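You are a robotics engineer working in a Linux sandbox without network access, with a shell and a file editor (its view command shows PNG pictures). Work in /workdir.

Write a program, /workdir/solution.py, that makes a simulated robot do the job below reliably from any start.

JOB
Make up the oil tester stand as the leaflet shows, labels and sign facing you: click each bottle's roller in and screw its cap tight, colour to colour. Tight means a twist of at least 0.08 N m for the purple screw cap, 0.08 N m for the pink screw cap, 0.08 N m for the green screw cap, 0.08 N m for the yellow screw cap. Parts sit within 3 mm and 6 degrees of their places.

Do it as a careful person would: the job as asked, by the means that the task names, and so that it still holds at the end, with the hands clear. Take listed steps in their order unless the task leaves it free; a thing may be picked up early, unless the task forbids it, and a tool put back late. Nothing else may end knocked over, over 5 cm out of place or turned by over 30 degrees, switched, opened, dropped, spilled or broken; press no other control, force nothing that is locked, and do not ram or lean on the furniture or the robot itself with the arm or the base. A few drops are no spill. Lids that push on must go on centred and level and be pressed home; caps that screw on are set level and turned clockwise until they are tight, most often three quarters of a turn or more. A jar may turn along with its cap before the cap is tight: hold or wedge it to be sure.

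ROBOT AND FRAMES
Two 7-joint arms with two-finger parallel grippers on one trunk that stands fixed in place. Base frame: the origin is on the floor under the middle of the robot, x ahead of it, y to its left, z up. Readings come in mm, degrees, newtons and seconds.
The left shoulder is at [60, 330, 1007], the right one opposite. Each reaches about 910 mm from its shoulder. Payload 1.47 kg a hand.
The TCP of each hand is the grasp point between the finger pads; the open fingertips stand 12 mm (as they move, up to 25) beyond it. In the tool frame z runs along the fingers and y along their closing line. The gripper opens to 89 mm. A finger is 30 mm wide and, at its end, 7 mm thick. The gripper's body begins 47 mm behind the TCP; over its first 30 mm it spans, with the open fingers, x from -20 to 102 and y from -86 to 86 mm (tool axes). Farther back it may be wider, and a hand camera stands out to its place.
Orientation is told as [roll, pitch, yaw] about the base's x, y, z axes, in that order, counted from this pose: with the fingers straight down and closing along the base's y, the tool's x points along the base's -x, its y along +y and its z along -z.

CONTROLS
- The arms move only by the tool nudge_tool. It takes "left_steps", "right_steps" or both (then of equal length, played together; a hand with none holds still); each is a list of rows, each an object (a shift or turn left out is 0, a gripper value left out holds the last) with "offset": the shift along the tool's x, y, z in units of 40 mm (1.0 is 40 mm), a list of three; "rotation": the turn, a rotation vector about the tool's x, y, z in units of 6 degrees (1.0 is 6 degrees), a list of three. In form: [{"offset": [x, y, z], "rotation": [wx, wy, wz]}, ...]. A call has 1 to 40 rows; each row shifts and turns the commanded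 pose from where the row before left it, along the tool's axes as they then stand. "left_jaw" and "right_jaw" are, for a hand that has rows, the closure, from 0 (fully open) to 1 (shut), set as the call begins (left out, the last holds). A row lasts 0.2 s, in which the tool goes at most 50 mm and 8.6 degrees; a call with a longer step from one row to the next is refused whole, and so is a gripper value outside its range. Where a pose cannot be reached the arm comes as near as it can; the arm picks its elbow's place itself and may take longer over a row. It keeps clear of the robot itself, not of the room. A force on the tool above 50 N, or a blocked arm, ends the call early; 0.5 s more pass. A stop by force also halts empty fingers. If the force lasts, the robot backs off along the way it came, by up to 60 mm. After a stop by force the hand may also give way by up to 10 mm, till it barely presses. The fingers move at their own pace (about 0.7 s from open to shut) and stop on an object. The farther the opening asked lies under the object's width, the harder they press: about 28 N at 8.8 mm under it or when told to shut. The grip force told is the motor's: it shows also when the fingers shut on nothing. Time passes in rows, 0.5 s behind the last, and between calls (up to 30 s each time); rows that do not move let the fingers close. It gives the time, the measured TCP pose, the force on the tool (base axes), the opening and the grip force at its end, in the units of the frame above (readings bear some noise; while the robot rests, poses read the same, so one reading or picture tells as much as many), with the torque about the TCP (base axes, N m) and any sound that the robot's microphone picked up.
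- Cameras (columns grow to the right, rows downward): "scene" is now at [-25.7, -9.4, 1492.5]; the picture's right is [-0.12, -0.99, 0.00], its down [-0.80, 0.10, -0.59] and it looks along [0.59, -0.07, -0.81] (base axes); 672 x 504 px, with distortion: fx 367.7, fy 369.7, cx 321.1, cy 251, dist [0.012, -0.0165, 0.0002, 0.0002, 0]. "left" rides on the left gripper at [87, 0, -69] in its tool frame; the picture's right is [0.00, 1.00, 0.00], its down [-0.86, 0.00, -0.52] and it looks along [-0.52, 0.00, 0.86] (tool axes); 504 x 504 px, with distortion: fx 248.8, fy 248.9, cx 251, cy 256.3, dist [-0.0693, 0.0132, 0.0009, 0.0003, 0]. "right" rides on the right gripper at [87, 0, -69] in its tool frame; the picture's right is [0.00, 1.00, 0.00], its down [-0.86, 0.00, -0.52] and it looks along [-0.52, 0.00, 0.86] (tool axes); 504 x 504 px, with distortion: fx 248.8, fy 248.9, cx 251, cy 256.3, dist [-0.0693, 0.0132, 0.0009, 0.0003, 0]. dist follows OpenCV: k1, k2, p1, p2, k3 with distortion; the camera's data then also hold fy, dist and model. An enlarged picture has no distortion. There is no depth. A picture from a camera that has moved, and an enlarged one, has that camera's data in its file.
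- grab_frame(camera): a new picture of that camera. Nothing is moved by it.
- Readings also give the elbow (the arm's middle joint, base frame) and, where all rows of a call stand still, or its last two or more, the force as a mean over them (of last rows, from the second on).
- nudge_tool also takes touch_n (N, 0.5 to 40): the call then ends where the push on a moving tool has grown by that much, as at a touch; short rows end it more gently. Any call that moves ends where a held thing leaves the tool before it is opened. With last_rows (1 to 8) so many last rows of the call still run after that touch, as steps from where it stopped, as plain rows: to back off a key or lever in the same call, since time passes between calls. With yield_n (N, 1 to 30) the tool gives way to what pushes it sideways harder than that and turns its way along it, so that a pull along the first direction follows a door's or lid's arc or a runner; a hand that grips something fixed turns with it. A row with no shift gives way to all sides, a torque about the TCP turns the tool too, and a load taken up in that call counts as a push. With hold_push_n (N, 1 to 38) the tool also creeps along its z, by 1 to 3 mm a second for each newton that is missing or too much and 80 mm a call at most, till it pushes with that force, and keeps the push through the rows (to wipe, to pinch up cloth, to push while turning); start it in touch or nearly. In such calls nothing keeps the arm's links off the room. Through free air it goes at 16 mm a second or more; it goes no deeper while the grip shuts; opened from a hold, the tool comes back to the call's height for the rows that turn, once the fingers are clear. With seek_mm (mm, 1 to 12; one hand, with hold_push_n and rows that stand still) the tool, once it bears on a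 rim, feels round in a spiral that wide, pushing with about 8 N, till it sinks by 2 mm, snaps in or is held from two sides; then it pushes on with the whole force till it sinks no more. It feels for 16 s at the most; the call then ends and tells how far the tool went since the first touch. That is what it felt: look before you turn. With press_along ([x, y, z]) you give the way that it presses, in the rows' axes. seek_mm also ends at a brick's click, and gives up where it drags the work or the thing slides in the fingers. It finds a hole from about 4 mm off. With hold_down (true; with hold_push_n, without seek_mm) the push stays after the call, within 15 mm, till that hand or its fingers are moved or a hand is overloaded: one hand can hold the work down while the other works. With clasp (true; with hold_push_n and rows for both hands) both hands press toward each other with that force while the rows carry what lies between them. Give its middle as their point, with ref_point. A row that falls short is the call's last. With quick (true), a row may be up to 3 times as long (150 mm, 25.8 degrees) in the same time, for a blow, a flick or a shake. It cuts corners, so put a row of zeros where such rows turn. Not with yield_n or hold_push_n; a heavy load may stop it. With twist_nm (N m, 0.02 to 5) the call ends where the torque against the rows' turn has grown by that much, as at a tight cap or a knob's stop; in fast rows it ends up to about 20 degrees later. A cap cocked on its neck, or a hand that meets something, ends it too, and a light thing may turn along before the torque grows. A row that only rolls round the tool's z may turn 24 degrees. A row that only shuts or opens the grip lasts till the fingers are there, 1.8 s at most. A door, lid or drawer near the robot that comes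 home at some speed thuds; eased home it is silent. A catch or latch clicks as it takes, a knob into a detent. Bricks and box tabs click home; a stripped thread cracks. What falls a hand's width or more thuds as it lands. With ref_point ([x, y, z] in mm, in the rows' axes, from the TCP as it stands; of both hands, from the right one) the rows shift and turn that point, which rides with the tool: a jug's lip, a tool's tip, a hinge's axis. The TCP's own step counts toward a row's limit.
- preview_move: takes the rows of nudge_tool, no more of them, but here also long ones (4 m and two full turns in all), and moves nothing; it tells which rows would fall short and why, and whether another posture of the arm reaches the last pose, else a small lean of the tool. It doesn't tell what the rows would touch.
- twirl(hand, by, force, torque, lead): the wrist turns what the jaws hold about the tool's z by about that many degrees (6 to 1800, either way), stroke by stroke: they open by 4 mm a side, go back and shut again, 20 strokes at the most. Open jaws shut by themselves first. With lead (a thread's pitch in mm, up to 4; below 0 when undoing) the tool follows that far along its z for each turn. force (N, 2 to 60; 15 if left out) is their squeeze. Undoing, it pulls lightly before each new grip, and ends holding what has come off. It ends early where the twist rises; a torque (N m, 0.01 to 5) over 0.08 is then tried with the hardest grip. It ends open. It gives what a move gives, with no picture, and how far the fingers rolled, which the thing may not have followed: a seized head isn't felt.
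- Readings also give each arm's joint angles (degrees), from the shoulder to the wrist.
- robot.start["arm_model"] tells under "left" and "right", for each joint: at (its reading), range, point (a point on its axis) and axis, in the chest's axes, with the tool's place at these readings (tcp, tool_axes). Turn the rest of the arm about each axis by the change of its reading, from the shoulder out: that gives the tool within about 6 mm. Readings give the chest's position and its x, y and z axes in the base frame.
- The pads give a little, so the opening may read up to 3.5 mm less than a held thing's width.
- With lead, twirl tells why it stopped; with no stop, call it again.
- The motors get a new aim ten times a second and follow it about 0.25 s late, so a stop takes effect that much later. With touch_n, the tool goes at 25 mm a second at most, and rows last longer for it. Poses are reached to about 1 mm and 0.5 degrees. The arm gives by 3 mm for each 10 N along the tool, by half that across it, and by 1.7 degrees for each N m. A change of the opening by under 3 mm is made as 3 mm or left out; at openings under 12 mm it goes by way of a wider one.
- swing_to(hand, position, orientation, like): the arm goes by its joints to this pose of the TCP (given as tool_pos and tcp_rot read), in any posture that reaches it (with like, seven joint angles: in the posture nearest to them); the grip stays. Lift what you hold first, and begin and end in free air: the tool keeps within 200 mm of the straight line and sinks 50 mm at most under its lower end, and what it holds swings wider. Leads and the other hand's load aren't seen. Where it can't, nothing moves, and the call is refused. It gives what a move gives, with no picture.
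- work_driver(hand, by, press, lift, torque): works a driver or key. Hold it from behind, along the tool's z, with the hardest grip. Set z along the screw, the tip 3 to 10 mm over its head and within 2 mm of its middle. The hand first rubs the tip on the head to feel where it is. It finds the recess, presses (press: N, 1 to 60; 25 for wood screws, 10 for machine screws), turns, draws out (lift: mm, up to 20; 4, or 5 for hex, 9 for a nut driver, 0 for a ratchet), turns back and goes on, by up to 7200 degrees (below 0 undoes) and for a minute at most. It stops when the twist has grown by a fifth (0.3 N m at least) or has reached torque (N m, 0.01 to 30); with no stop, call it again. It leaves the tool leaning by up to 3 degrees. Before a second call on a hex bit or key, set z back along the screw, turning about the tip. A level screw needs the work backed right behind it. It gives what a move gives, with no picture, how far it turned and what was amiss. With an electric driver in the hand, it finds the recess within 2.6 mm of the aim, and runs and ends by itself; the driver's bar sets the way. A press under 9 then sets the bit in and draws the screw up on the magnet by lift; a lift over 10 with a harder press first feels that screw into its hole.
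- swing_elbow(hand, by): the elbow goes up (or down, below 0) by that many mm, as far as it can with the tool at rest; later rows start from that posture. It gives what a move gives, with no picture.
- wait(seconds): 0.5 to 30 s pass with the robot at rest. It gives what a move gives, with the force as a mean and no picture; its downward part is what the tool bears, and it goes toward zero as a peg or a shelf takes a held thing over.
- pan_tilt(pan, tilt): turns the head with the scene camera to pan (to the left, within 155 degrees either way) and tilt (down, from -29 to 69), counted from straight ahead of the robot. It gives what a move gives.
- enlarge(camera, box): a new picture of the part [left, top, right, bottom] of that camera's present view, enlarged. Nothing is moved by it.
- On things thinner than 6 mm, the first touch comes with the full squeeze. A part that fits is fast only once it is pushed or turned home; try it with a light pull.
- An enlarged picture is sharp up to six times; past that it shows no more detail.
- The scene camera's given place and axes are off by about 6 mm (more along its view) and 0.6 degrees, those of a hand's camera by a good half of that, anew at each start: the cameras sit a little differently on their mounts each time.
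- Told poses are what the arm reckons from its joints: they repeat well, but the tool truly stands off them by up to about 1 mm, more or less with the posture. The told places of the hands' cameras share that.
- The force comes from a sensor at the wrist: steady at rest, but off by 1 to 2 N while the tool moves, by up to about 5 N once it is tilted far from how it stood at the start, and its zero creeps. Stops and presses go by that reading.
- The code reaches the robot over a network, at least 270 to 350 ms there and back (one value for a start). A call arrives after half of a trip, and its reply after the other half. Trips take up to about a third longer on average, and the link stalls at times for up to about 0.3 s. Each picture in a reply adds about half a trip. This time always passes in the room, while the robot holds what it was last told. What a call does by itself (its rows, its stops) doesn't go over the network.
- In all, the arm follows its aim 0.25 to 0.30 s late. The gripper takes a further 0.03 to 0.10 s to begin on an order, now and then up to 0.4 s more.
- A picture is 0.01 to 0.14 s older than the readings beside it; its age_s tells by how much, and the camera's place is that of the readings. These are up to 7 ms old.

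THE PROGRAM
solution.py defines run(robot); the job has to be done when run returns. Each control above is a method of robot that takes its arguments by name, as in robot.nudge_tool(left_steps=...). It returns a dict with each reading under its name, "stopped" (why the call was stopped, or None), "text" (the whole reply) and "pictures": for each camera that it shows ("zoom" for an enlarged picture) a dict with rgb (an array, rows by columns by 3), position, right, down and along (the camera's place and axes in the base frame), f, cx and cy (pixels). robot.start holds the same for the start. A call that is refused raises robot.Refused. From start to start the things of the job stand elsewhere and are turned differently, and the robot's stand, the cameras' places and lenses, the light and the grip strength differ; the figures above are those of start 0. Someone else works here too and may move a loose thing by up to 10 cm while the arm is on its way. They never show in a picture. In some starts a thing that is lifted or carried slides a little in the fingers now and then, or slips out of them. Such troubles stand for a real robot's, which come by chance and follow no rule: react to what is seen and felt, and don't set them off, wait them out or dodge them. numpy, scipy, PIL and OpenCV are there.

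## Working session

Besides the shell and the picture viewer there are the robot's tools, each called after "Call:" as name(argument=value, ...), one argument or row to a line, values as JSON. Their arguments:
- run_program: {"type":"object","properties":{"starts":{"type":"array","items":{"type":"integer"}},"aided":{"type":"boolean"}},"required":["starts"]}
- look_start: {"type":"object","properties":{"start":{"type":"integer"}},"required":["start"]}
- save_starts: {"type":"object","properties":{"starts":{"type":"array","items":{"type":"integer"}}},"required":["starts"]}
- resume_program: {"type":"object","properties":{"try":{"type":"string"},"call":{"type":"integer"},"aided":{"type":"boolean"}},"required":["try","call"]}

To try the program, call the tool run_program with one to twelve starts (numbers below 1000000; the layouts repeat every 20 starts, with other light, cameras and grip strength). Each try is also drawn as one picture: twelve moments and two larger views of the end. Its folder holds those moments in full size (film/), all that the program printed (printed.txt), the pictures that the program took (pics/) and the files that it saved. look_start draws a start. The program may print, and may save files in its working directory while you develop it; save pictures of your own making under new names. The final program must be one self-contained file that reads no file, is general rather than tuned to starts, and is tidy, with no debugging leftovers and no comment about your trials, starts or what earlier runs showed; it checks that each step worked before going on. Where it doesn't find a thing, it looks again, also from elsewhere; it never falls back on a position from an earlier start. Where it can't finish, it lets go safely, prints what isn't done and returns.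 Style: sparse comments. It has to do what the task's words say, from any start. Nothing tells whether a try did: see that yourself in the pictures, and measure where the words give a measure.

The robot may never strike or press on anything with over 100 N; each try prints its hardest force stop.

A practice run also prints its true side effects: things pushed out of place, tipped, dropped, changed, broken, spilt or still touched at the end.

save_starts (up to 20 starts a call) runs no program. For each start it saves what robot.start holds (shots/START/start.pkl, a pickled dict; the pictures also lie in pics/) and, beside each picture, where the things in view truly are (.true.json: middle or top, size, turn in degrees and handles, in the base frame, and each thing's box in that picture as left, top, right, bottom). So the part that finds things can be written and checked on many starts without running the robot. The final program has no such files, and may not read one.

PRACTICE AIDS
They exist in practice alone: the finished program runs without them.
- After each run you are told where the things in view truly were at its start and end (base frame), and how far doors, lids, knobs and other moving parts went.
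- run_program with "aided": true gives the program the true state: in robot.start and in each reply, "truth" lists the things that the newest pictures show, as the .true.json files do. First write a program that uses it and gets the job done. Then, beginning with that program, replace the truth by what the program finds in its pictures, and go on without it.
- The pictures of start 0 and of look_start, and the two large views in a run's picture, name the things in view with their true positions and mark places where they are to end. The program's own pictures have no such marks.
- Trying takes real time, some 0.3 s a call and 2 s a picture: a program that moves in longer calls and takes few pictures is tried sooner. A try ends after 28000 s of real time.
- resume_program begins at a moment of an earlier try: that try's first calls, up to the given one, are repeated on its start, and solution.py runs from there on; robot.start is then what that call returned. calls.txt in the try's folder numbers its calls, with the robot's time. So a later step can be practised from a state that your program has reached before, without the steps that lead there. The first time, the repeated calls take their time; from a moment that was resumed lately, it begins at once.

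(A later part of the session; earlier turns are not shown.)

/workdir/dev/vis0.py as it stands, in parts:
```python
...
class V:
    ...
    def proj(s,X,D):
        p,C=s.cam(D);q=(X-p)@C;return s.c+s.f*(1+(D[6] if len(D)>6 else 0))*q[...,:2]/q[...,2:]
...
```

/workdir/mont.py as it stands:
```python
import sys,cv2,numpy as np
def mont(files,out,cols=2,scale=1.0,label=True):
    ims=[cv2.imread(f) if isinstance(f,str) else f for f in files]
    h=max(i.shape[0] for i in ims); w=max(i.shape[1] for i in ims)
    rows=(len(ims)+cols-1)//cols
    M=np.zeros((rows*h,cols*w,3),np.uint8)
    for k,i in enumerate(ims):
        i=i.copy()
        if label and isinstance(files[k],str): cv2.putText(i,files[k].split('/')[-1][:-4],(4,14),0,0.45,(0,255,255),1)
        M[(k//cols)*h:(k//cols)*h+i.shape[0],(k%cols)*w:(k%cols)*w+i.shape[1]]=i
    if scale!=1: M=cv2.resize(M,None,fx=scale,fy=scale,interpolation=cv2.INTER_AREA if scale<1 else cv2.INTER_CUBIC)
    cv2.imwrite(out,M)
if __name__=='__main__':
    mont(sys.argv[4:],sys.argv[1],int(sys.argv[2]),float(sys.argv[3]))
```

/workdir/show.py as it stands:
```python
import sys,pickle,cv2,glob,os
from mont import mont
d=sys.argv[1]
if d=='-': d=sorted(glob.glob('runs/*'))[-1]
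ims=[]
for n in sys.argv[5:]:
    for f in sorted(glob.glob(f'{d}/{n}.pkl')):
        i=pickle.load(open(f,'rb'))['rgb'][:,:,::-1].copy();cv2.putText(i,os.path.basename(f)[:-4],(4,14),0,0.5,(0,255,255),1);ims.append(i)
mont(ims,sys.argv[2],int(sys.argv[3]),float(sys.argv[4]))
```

View /tmp/a.png

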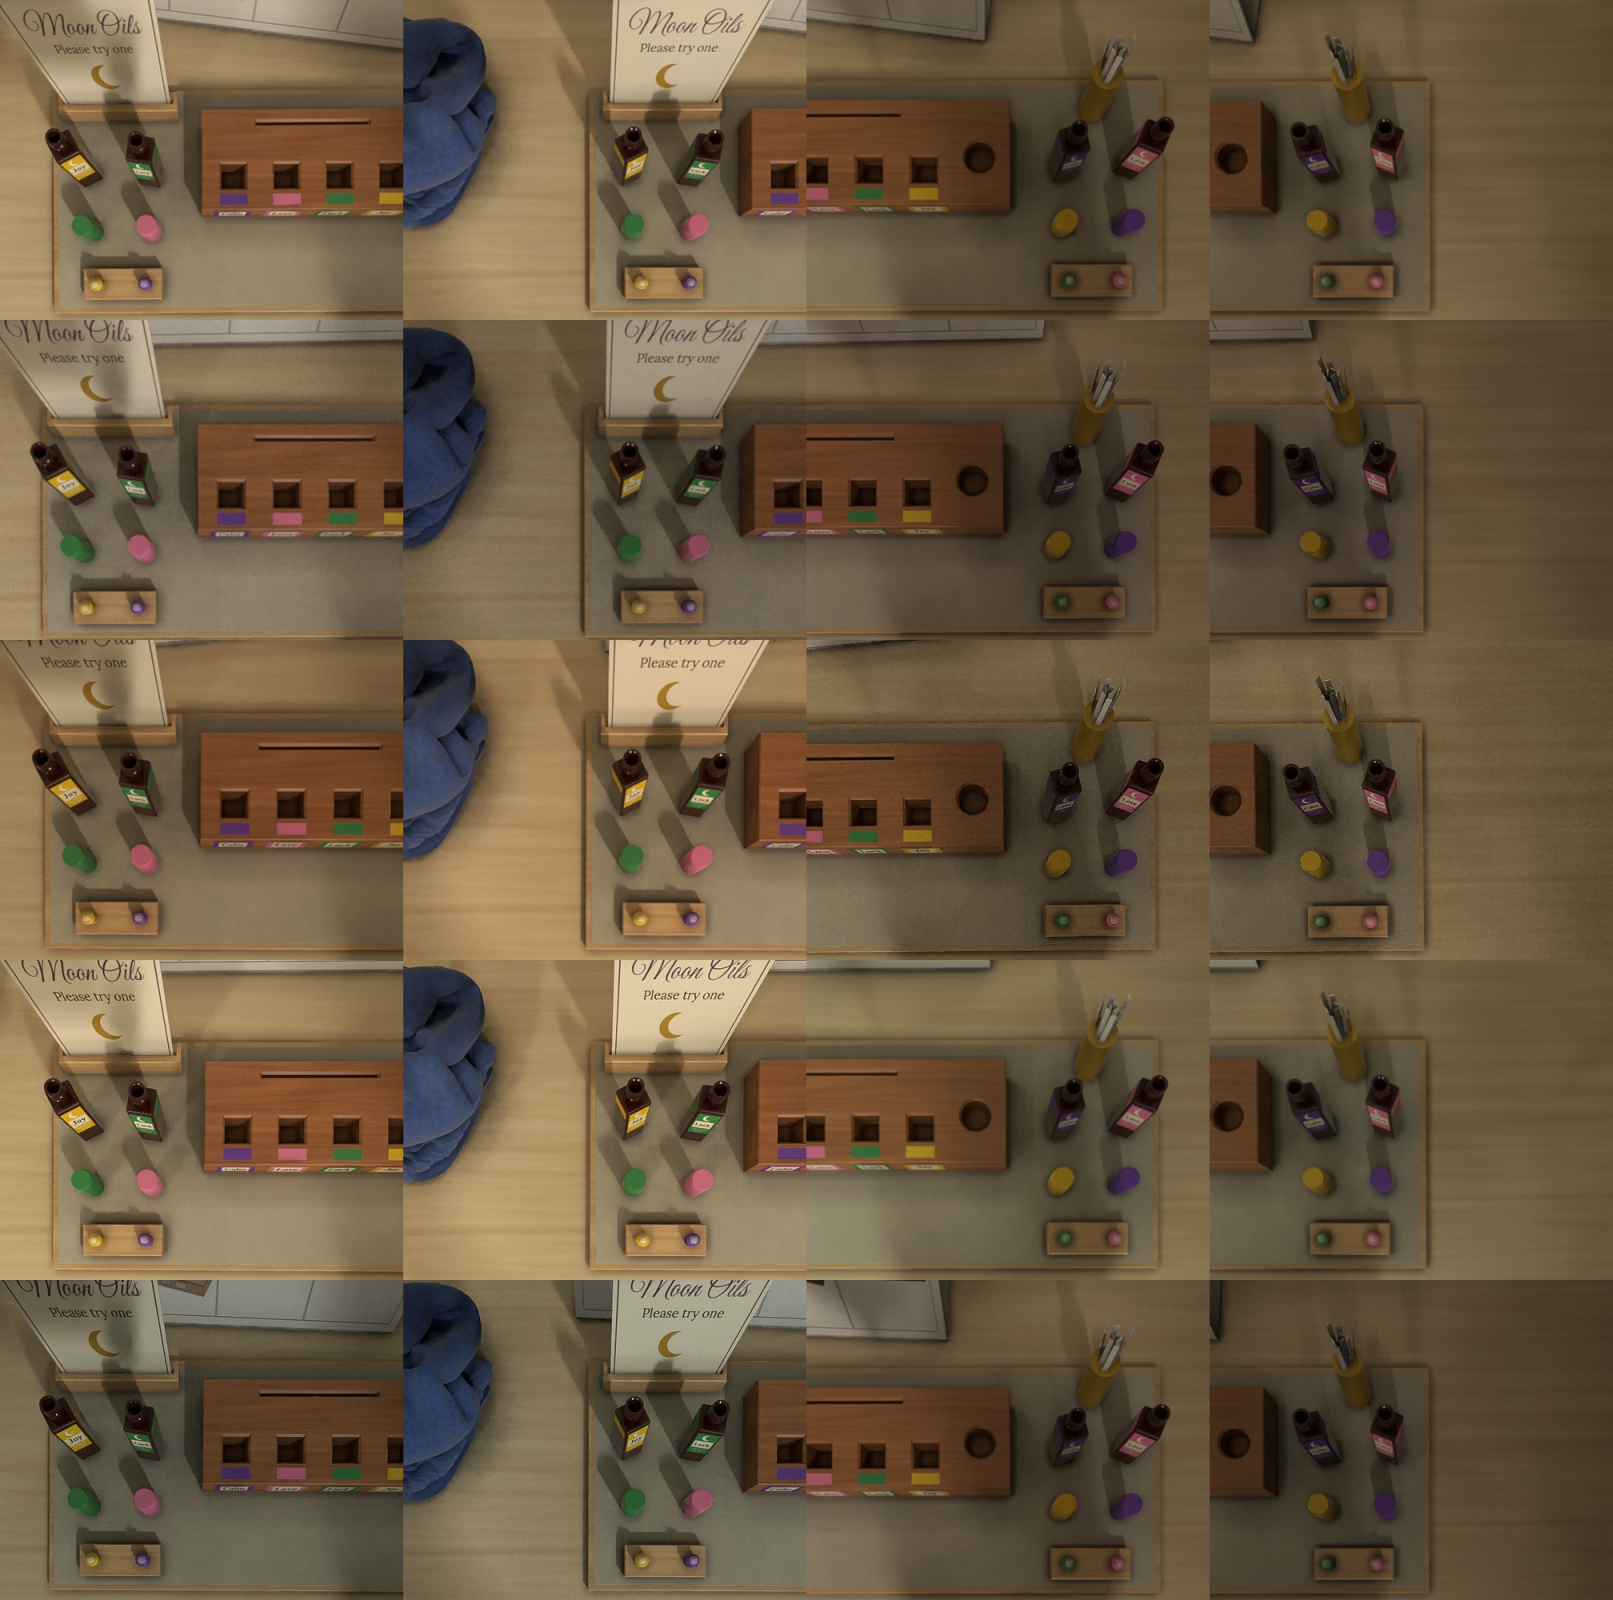

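```bash
cd /workdir; python3 show.py runs/028_start12 /tmp/a.png 6 0.6 018_* 019_* 020_* 021_* 022_* 023_* 033_* 034_* 035_* 036_* 037_* 038_* 051_* 052_* 053_* 054_* 055_* 056_* 069_* 070_* 071_* 072_* 073_* 039_* 074_* 075_* 076_* 077_* 078_* 079_*
```

```text
(no output)
```

View /tmp/a.png

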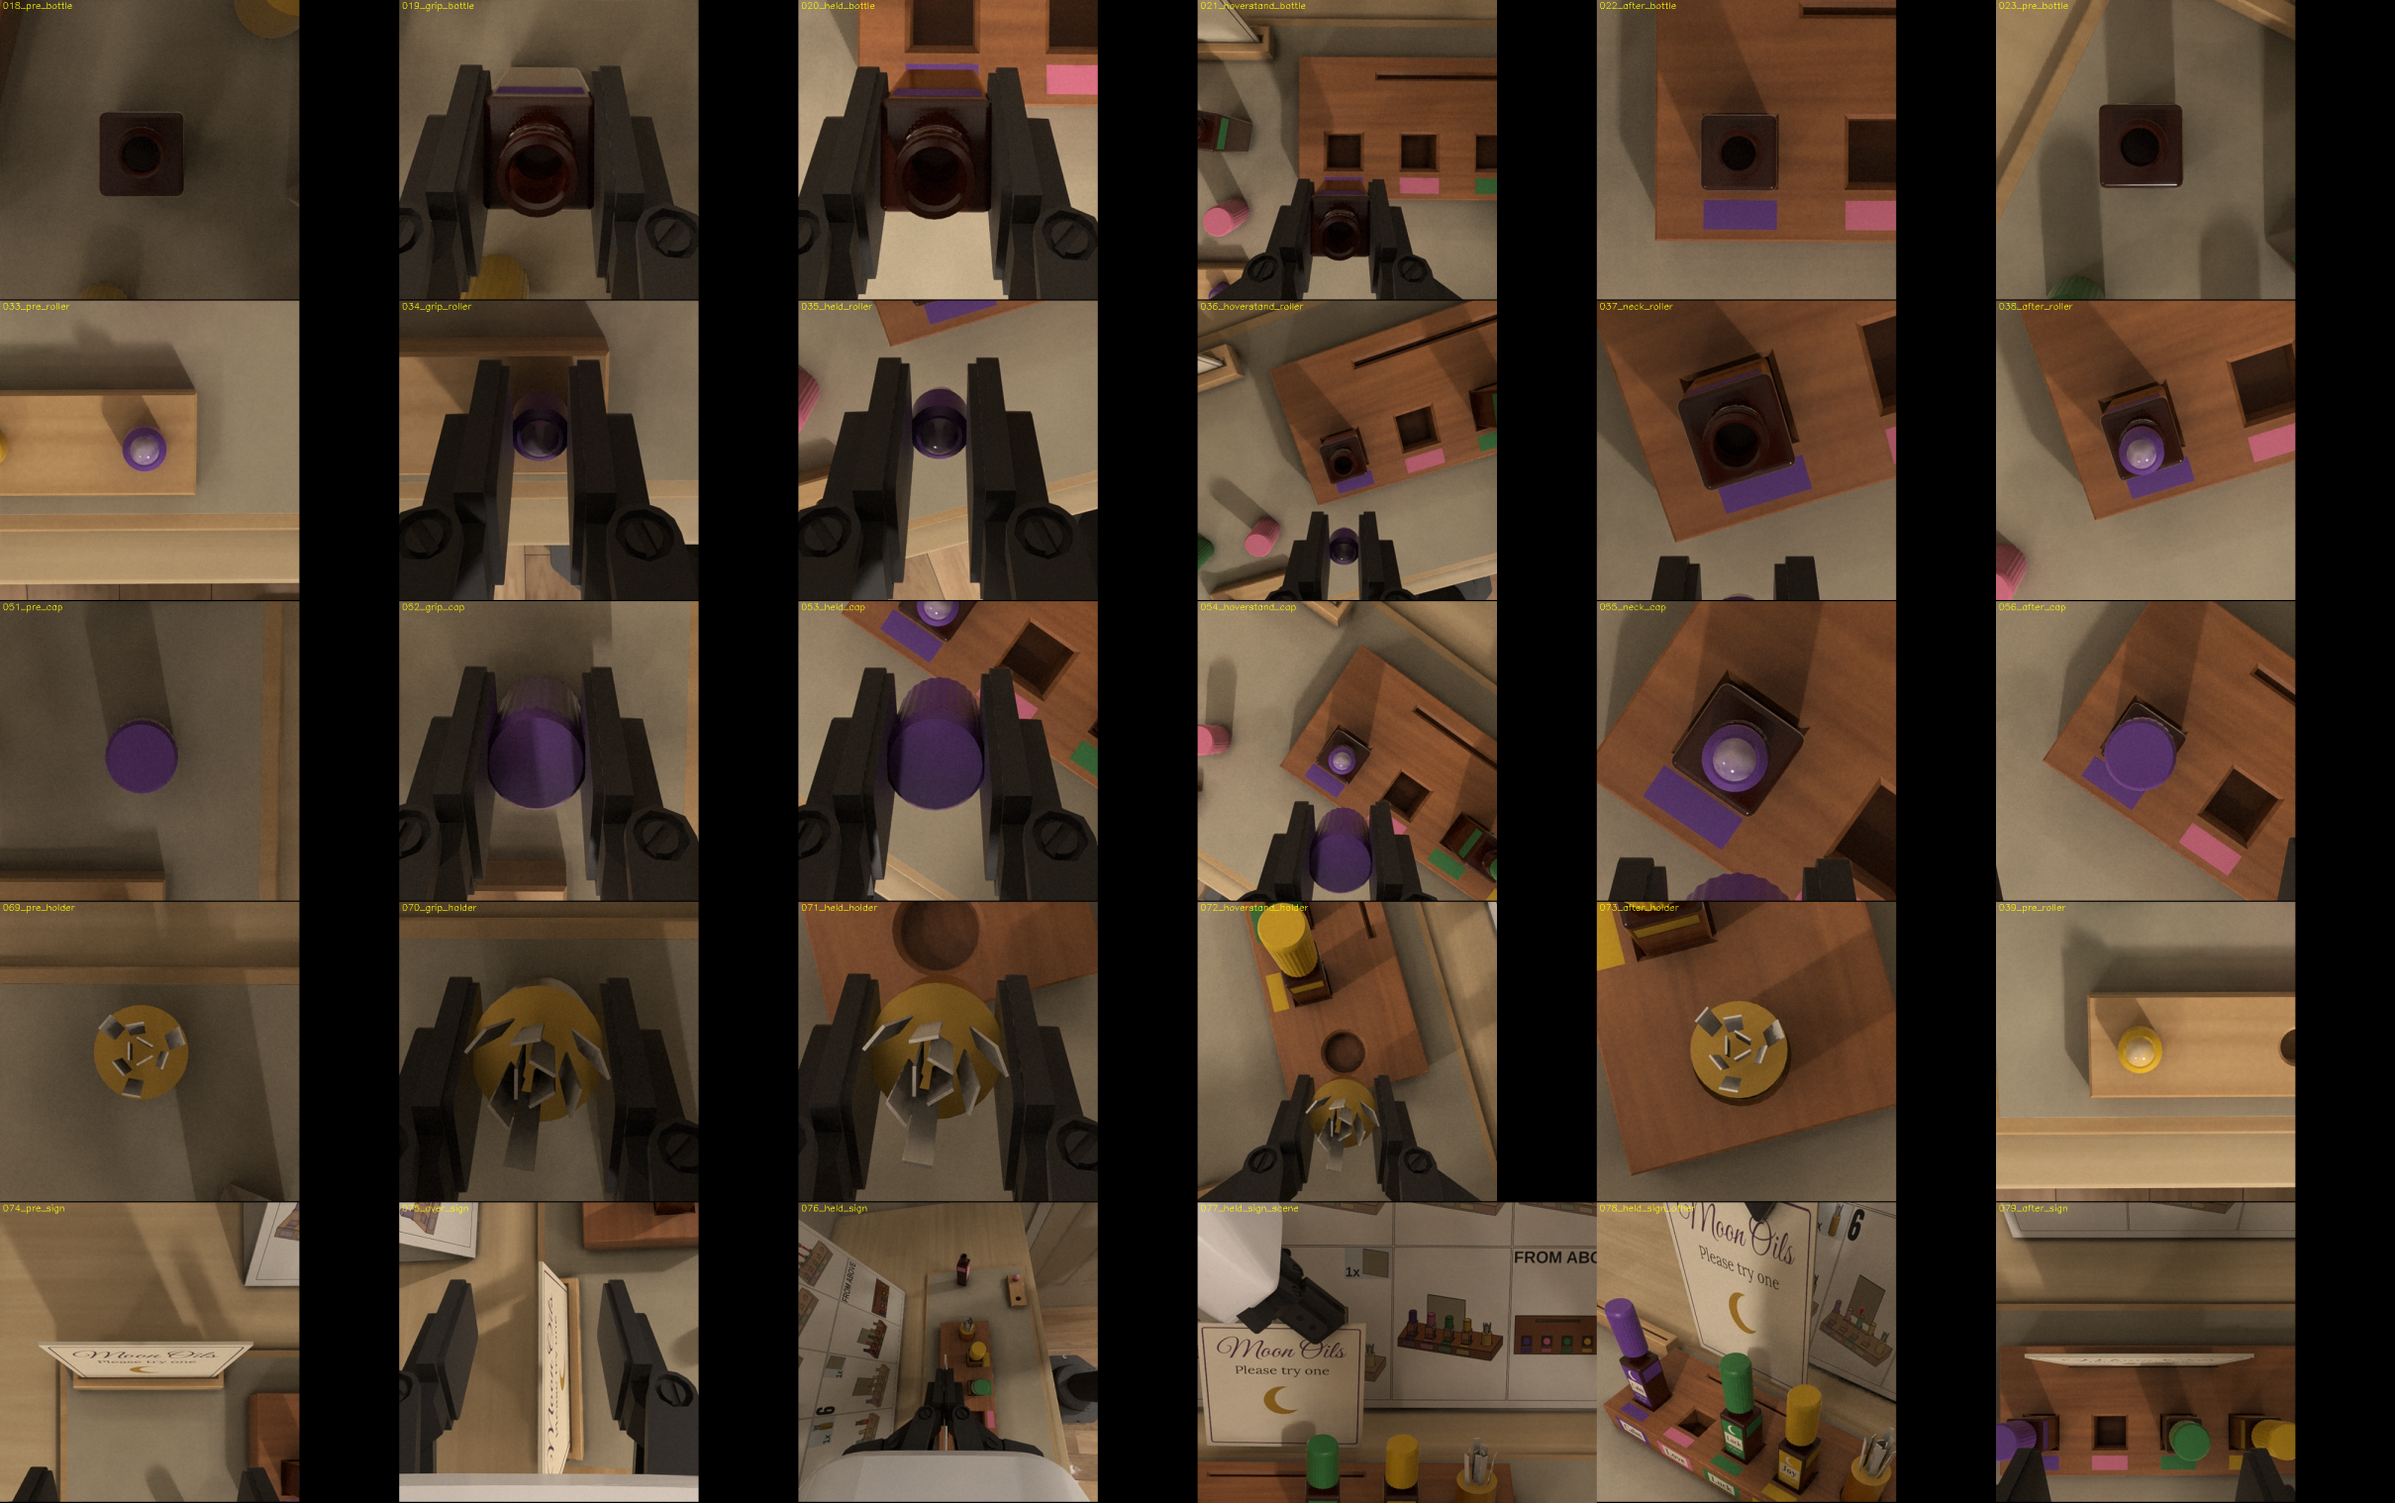

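```bash
cd /workdir; cat dev/c4.py dev/c3.py dev/c1.py | head -60; python3 - <<'E'
import pickle,glob,cv2,numpy as np,sys
sys.path.insert(0,'dev')
from vis0 import *
# rectify bottle faces and sign with truth
def face(v,o,a,b,w,h,s=5):
    g=np.mgrid[0:h*s,0:w*s];X=np.array(o)+g[1][...,None]/s*np.array(a)+g[0][...,None]/s*np.array(b)
    uv=v.proj(X,np.zeros(6)).astype(np.float32);return cv2.remap(v.rgb,uv[...,0],uv[...,1],cv2.INTER_CUBIC)
ims=[]
v=V('runs/028_start15/078_held_sign_other.pkl');print([(t['name'],t['centre'],t['yaw'],t['tilt']) for t in v.d['truth'] if 'bottle' in t['name'] or 'sign' in t['name']])
cv2.imwrite('/tmp/a.png',np.hstack([cv2.resize(V(f'runs/028_start15/{n}.pkl').rgb[:,:,::-1],None,fx=1.5,fy=1.5) for n in ('078_held_sign_other','077_held_sign_scene')]))
E
```

```text
from c2 import *
cal=pickle.load(open('cal.pkl','rb'))
def tipz(w): return np.sqrt(55**2-(w/2-9)**2)-29.9
# each line: two ends (x, outward, z from tip); dark side is on the left walking from a to b on the +y finger
L0=np.array([[[10,0,-1.5],[-10,0,-1.5]],[[-15,0,-7],[-15,0,-22]],[[16,7,-5],[16,7,-18]],[[15.2,3,-2],[15.2,6,-2]],[[8,13,-13],[8,13,-30]],[[7.2,9.5,-10],[7.2,12,-10]]],float)
NP=[14,12,14,5,12,4]
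def fingers(L,w,k):
    X,T=cat([seg(a,b,n) for (a,b),n in zip(L,NP)]);X=(X+[0,w/2,tipz(w)])*[1,k,1];return X,T*[1,k,1]
def draw(v,X,D,q=None,z=2):
    im=cv2.resize((255*(v.rgb[:,:,::-1]/255.)**.5).astype(np.uint8),None,fx=z,fy=z,interpolation=cv2.INTER_CUBIC)
    for u in v.proj(X,D): cv2.circle(im,tuple(((u+.5)*z-.5).round().astype(int)),1,(0,0,255),-1)
    if q is not None:
        for u in q: cv2.circle(im,tuple(((u+.5)*z-.5).round().astype(int)),1,(0,255,0),-1)
    return im
if __name__=='__main__':
    run='/workdir/runs/008_start4';ims=[]
    for j in(0,0.7):
        v=V(f'{run}/left_f{j}_1.pkl');X,T=fingers(L0,v.w,1);ims.append(draw(v,X@v.tR.T+v.tp,cal[run,'left'][:6]))
    cv2.imwrite('../pics/a.png',np.hstack(ims))
from c2 import *
cal=pickle.load(open('cal.pkl','rb'));g=dict(G0)
keys=['px','y0','phx','phy','sx','sh','hx','hy','hr','lx','ly','lhx','lhy','ox','oy']
views=[]
for (run,h),x in cal.items():
    for f in sorted(glob.glob(f'{run}/{h}_v[0137]_*.pkl')): views.append([V(f),x,np.r_[x[:6],0]])
for it in range(4):
    X0,T0=model(g,'pshlo');E=[]
    for w in views:
        v,x,D=w;X,T=place(X0,T0,x[7:]);uv,n=normals(v,X,T,D);sc=v.f/np.linalg.norm(v.p-x[7:10])
        q,s=search(v.img,uv,n,max(1.5,(1.0 if it==0 else 0.6)*sc));ok=s>6
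        o=least_squares(lambda d:np.r_[((v.proj(X[ok],d)-q[ok])*n[ok]).sum(1),0.5*(d-x[:6])/[1,1,1,.3,.3,.3]],D[:6],loss='cauchy',f_scale=0.4);w[2]=np.r_[o.x,0];E.append((v,x,w[2],ok,q[ok],n[ok]))
    def res(a):
        gg=dict(g);gg.update(zip(keys,a));X0,T0=model(gg,'pshlo')
        return np.concatenate([((v.proj(place(X0,T0,x[7:])[0][ok],D)-q)*n).sum(1) for v,x,D,ok,q,n in E])
    o=least_squares(res,[g[k] for k in keys],loss='cauchy',f_scale=0.4);g.update(zip(keys,o.x));print({k:round(float(g[k]),2) for k in keys},np.median(abs(o.fun)))
v,x,D=views[1];im=cv2.resize(v.rgb[:,:,::-1],None,fx=3,fy=3,interpolation=cv2.INTER_CUBIC)
for u in v.proj(place(*model(g,'pshlo'),x[7:])[0],D): cv2.circle(im,tuple(((u+.5)*3-.5).round().astype(int)),1,(0,255,255),-1)
cv2.imwrite('../pics/a.png',im[:1000])
from vis0 import *
def blobs(v):
    hsv=cv2.cvtColor(v.img/255,cv2.COLOR_RGB2HSV);H,S=hsv[...,0],hsv[...,1];out=[]
    for m in [(H>240)&(H<305)&(S>.25),((H>320)|(H<3))&(S>.3),(H>85)&(H<170)&(S>.3)]:
        n,l,st,c=cv2.connectedComponentsWithStats(m.astype(np.uint8));out.append([(c[i],st[i,4]) for i in range(1,n) if st[i,4]>25])
    return out
if __name__=='__main__':
  for run in sorted(glob.glob('/workdir/runs/008*')):
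    for h in('left','right'):
        v=V(f'{run}/{h}_f0_all.pkl');D=np.zeros(6);o=[]
        for k,B in enumerate(blobs(v)):
            P=[v.back(c,779,D)[0] for c,a in B];t=np.array([693,125-58*k,779]);o.append(min(P,key=lambda p:np.linalg.norm(p-t))[:2])
        print(run[-6:],h,*o)
  v=V('/workdir/runs/008_start4/left_f0_all.pkl')
  cv2.imwrite('/workdir/pics/a.png',cv2.resize(v.rgb[130:300,90:460,::-1],None,fx=5,fy=5,interpolation=cv2.INTER_CUBIC))
[('calm blend bottle', [719.0, 125.0, 797.0], -90.0, 0), ('love blend bottle', [735.0, -275.0, 787.0], -112.0, 0), ('luck blend bottle', [719.0, 10.0, 797.0], -90.0, 0), ('joy blend bottle', [720.0, -49.0, 797.0], -90.0, 0), ('oil sign', [770.0, 38.0, 875.0], -90.0, 6)]Traceback (most recent call last):
  File "<stdin>", line 10, in <module>
    return _nx.concatenate(arrs, 1, dtype=dtype, casting=casting)
           ~~~~~~~~~~~~~~~^^^^^^^^^^^^^^^^^^^^^^^^^^^^^^^^^^^^^^^
ValueError: all the input array dimensions except for the concatenation axis must match exactly, but along dimension 0, the array at index 0 has size 756 and the array at index 1 has size 759
```

View /tmp/a.png

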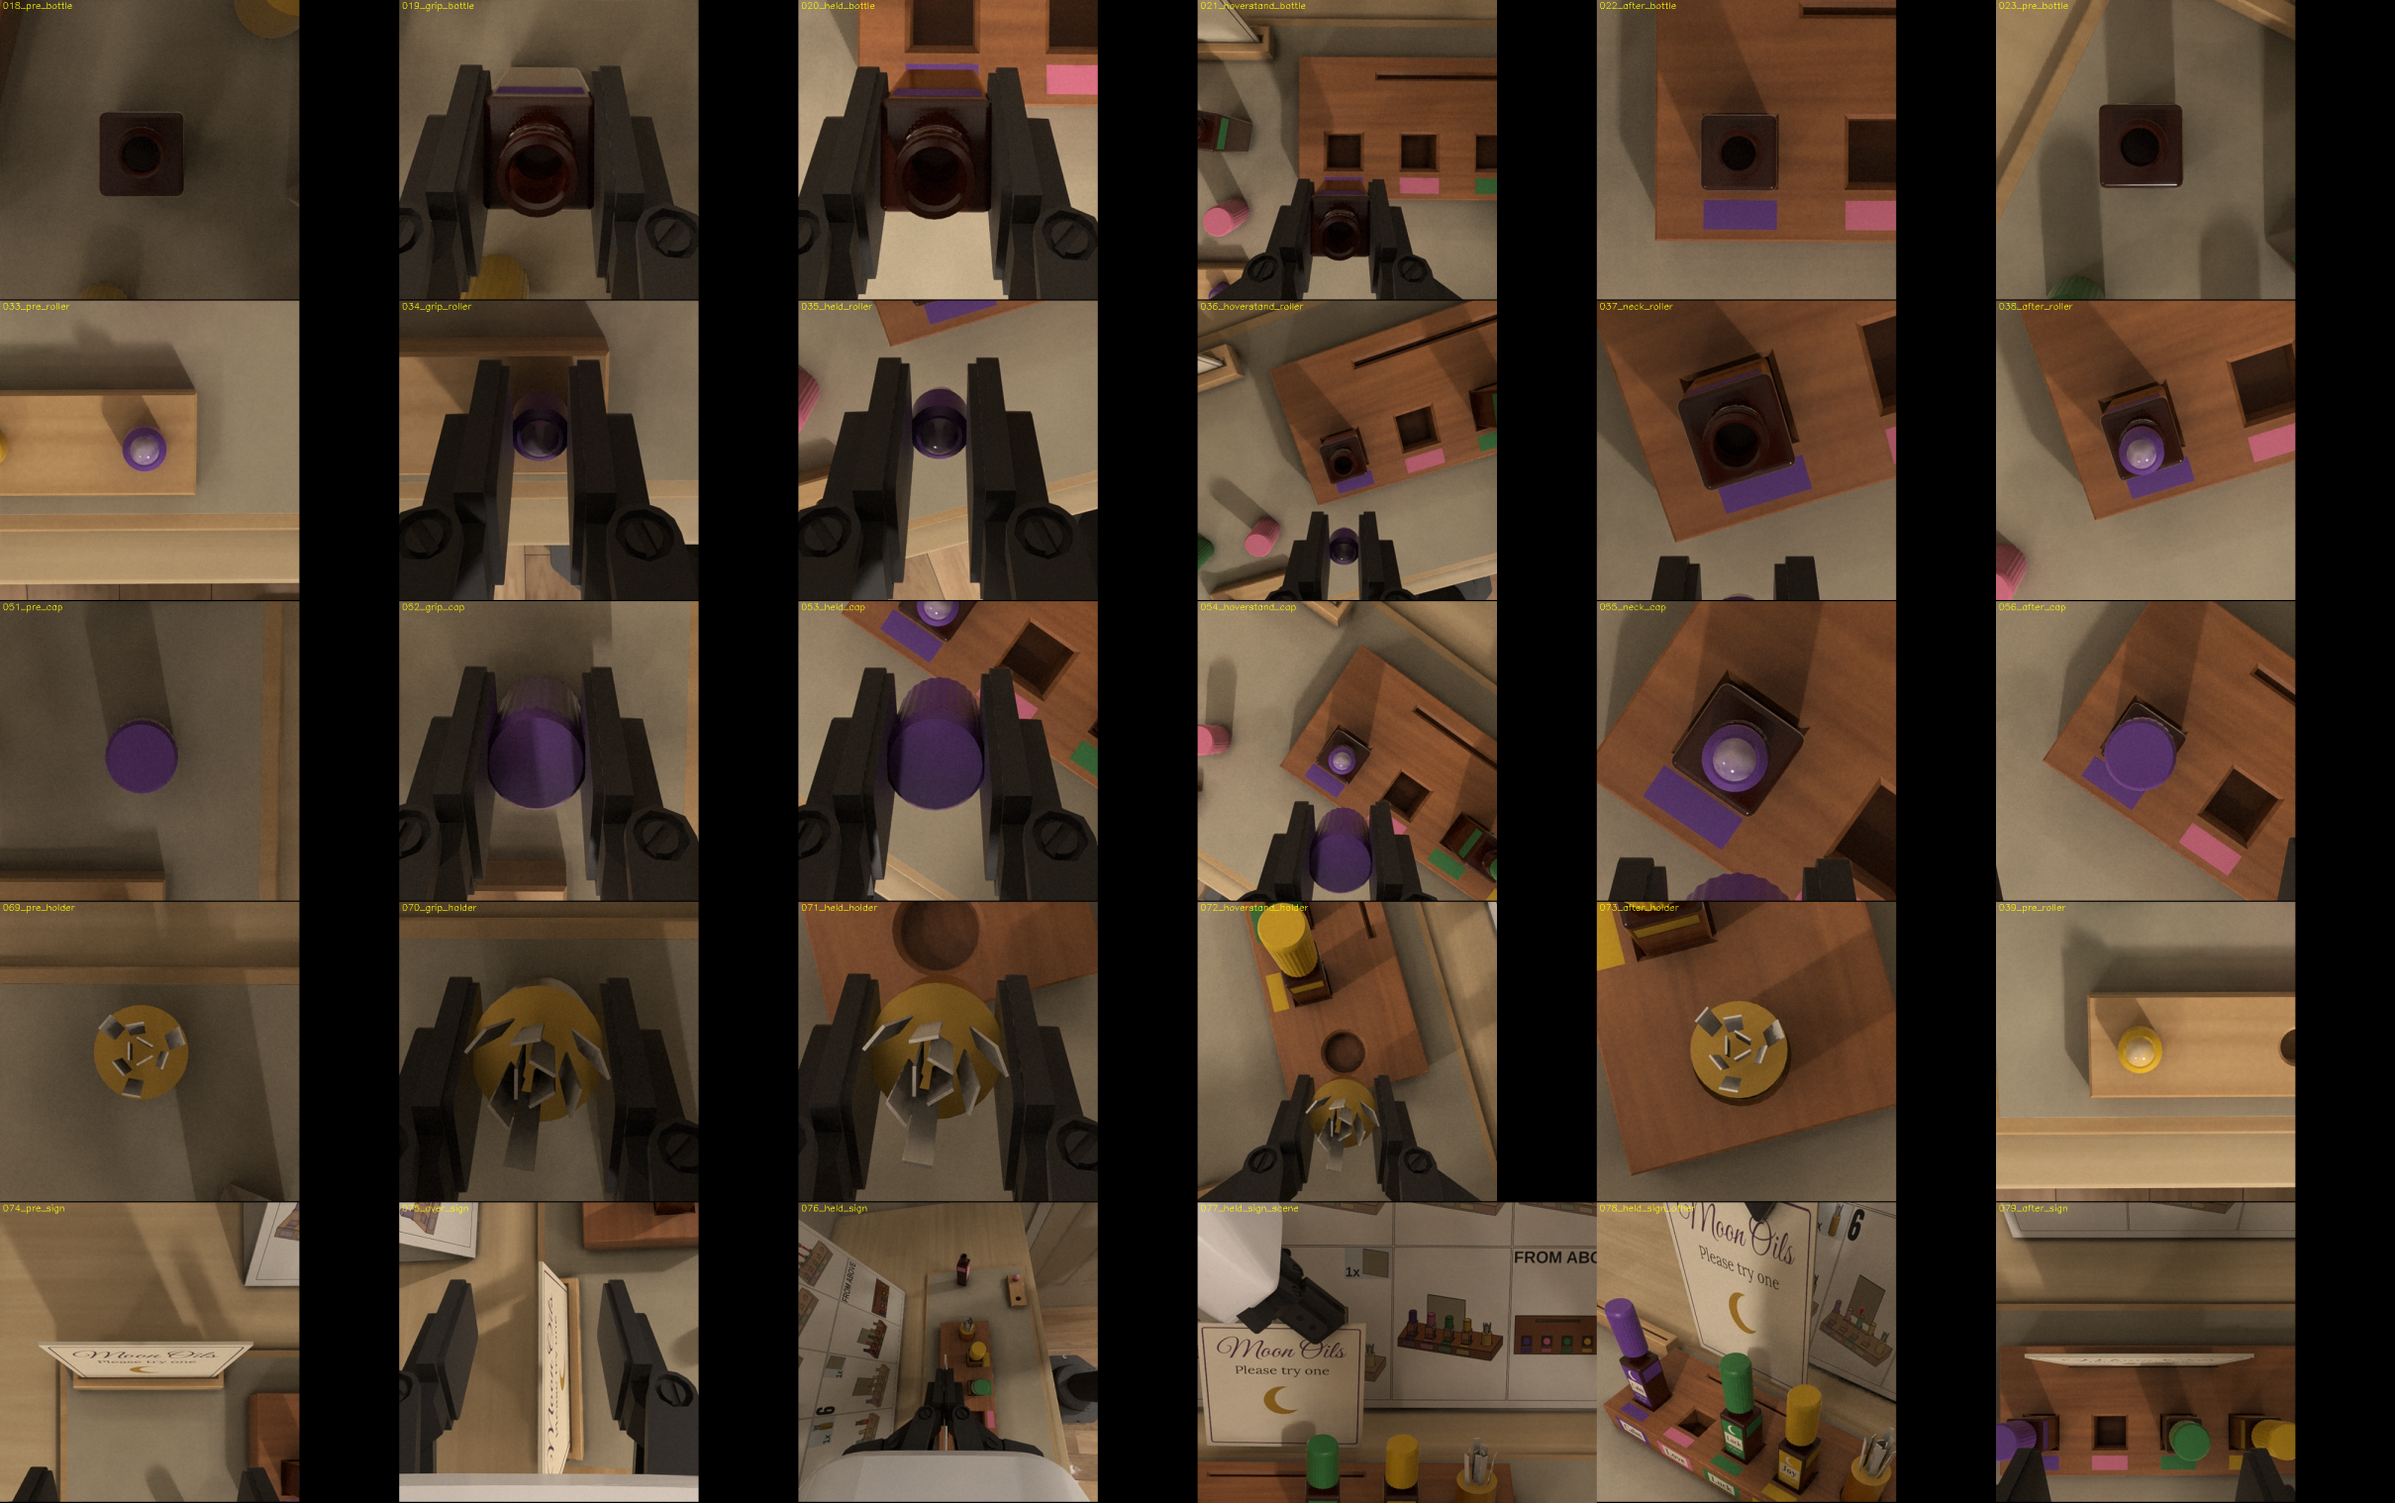

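```bash
cd /workdir; sed -n 1,22p dev/c2.py; python3 - <<'E'
import pickle,glob,numpy as np,sys
sys.path.insert(0,'dev')
from vis0 import *
for s in (11,12,15):
  for h in('left','right'):
    Vs=[V(f) for f in sorted(glob.glob(f'runs/028_start{s}/*.pkl'))];Vs=[v for v in Vs if v.h==h]
    P=np.array([v.tR.T@(v.p-v.tp) for v in Vs]);M=Rot.from_matrix([v.tR.T@v.C for v in Vs]);m=M.mean()
    print(s,h,np.median(P,0).round(2),P.std(0).round(2),m.as_matrix().round(4).T.tolist(),(M*m.inv()).as_rotvec(degrees=True).std(0).round(3))
E
```

```text
from c1 import *
G0=dict(px=-44.,pitch=58.,y0=116.,phx=6.,phy=15.,sx=-18.,sh=13.4,hx=-6.,hy=-116.,hr=15.5,lx=40.,ly=29.,lhx=1.4,lhy=61.,ox=55,oy=150)
def model(g,part):
    S=[]
    for k in range(4):
        y=g['y0']-k*g['pitch']
        if 'p' in part:S.append(rect(g['px'],y,0,g['phx'],g['phy'],4,10))
        if 's' in part:S.append(rect(g['sx'],y,-2,g['sh'],g['sh'],8,8))
    if 'h' in part:S.append(circ(g['hx'],g['hy'],-2,g['hr'],40))
    if 'l' in part:S.append(rect(g['lx'],g['ly'],-2,g['lhx'],g['lhy'],1,30,m=1.3))
    if 'o' in part:S.append(rect(0,0,-1,g['ox'],g['oy'],10,20,m=4))
    return cat(S)
def place(X,T,s): R=rz(s[3]);return X@R.T+s[:3],T@R.T
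def calib(run,h,g=G0,focal=False,views=None):
    Vs=[V(f) for f in sorted(glob.glob(f'{run}/{h}_v*.pkl'))+[f'{run}/{h}_f0_all.pkl']]
    obs=[]
    for v in Vs:
        if v.f>300: continue
        for k,B in enumerate(blobs(v)):
            t=np.array([693,126-58*k,779.]);B=[(np.linalg.norm(v.back(c,779,np.zeros(6))[0]-t),c) for c,a in B]
            if B and min(x[0] for x in B)<14: obs.append((v,t,min(B,key=lambda x:x[0])[1]))
    D=least_squares(lambda D:np.concatenate([v.proj(t,D)-c for v,t,c in obs]+[D*0.1]),np.zeros(6),loss='cauchy').x
11 left [ 85.75   0.2  -68.89] [0.3  0.34 0.37] [[-0.0003, 1.0, -0.0003], [-0.8561, -0.0004, -0.5168], [-0.5168, 0.0001, 0.8561]] [0.04 0.04 0.03]
11 right [ 86.15  -0.58 -70.09] [0.38 0.33 0.28] [[-0.0006, 1.0, -0.0005], [-0.8559, -0.0008, -0.5172], [-0.5172, 0.0002, 0.8559]] [0.04 0.03 0.03]
12 left [ 86.46  -0.3  -69.84] [0.21 0.28 0.36] [[0.0001, 1.0, -0.0007], [-0.8564, -0.0003, -0.5164], [-0.5164, 0.0006, 0.8564]] [0.04 0.06 0.03]
12 right [ 86.94  -0.68 -69.69] [0.23 0.2  0.22] [[0.0003, 1.0, -0.0008], [-0.8563, -0.0002, -0.5165], [-0.5165, 0.0009, 0.8563]] [0.04 0.03 0.03]
15 left [ 87.04   0.41 -69.68] [0.26 0.3  0.28] [[-0.0011, 1.0, -0.0004], [-0.8561, -0.0011, -0.5168], [-0.5168, -0.0002, 0.8561]] [0.04 0.03 0.04]
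15 right [ 86.29   0.49 -69.93] [0.31 0.36 0.28] [[-0.0013, 1.0, -0.0008], [-0.8562, -0.0016, -0.5167], [-0.5167, 0.0, 0.8562]] [0.05 0.04 0.03]
```

```bash
cd /workdir; python3 - <<'E'
import pickle,glob,numpy as np,sys
sys.path.insert(0,'dev')
from vis0 import *
for f in sorted(glob.glob(f'runs/028_start12/*.pkl'))[:42]:
    v=V(f)
    if v.h=='left': print(f[-18:-4],(v.tR.T@(v.p-v.tp)).round(2),v.tp,v.p)
E
```

```text
t12/002_survey [ 86.65  -0.77 -69.84] [554.5 160.  944.9] [ 592.8  160.4 1049.4]
t12/003_survey [ 86.39   0.32 -70.  ] [555.3 320.5 945. ] [ 593.3  320.3 1049.5]
rt12/004_stand [ 86.41  -0.4  -69.64] [599.4  69.7 929.8] [ 637.6   70.1 1034. ]
/005_standnear [ 86.34  -0.57 -69.88] [639.7  30.1 879.8] [677.9  30.6 984.1]
t12/006_finger [ 86.38  -0.4  -69.78] [639.7  30.2 879.8] [677.8  30.6 984.1]
t12/007_finger [ 86.38  -0.4  -69.78] [639.7  30.2 879.8] [677.8  30.6 984.1]
t12/008_finger [ 86.38  -0.4  -69.78] [639.6  30.1 879.8] [677.7  30.5 984.1]
t12/009_finger [ 86.46  -0.4  -69.73] [639.6  30.1 879.8] [677.8  30.5 984.1]
023_pre_bottle [ 86.89  -0.85 -69.82] [707.  279.2 900.3] [ 740.4  297.3 1005.1]
24_grip_bottle [ 86.45  -0.32 -69.62] [729.4 292.2 814. ] [762.8 309.7 918.4]
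25_held_bottle [ 86.57  -0.09 -69.94] [679.1 -50.1 872.6] [717.1 -49.7 977.2]
erstand_bottle [ 86.71  -0.09 -69.97] [679.1 -50.1 872.6] [717.2 -49.7 977.3]
7_after_bottle [ 86.5   -0.12 -69.67] [681.5 -49.6 915. ] [ 719.4  -49.3 1019.4]
028_pre_bottle [ 86.4   -0.24 -70.  ] [700.9 223.5 899. ] [ 738.5  217.9 1003.5]
29_grip_bottle [ 86.52   0.04 -69.97] [725.5 220.8 812.8] [763.  215.  917.4]
30_held_bottle [ 86.49  -0.16 -70.07] [679.8   8.5 870.3] [717.3   8.9 975.1]
erstand_bottle [ 86.59  -0.16 -70.24] [679.8   8.5 870.3] [717.3   8.9 975.3]
2_after_bottle [ 86.57  -0.76 -70.02] [681.6   8.1 915. ] [ 719.2    9.1 1019.8]
033_pre_roller [ 86.22  -0.58 -70.06] [576.8 224.1 909.8] [641.8 224.7 999.9]
34_grip_roller [ 86.37  -0.18 -69.81] [602.1 225.2 792.4] [667.3 225.4 882.3]
35_held_roller [ 86.24   0.11 -70.01] [688.5 133.7 900.3] [750.1 114.4 990.7]
erstand_roller [ 86.27   0.11 -70.11] [688.5 133.7 900.3] [750.1 114.4 990.8]
37_neck_roller [ 86.27   0.11 -70.11] [688.5 133.7 900.3] [750.1 114.4 990.8]
8_after_roller [ 86.22  -0.3  -69.53] [689.7 133.  926.4] [ 751.9  114.2 1016.1]
039_pre_roller [ 86.2   -0.52 -69.84] [576.2 279.3 909.7] [ 637.9  280.2 1001.9]
40_grip_roller [ 86.4   -0.43 -69.46] [601.7 280.5 792.5] [663.7 281.2 884.4]
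41_held_roller [ 86.47  -0.34 -69.01] [689.4 -33.7 901.7] [743.2 -64.6 993.3]
erstand_roller [ 86.56  -0.34 -69.29] [689.4 -33.7 901.7] [743.2 -64.6 993.6]
```

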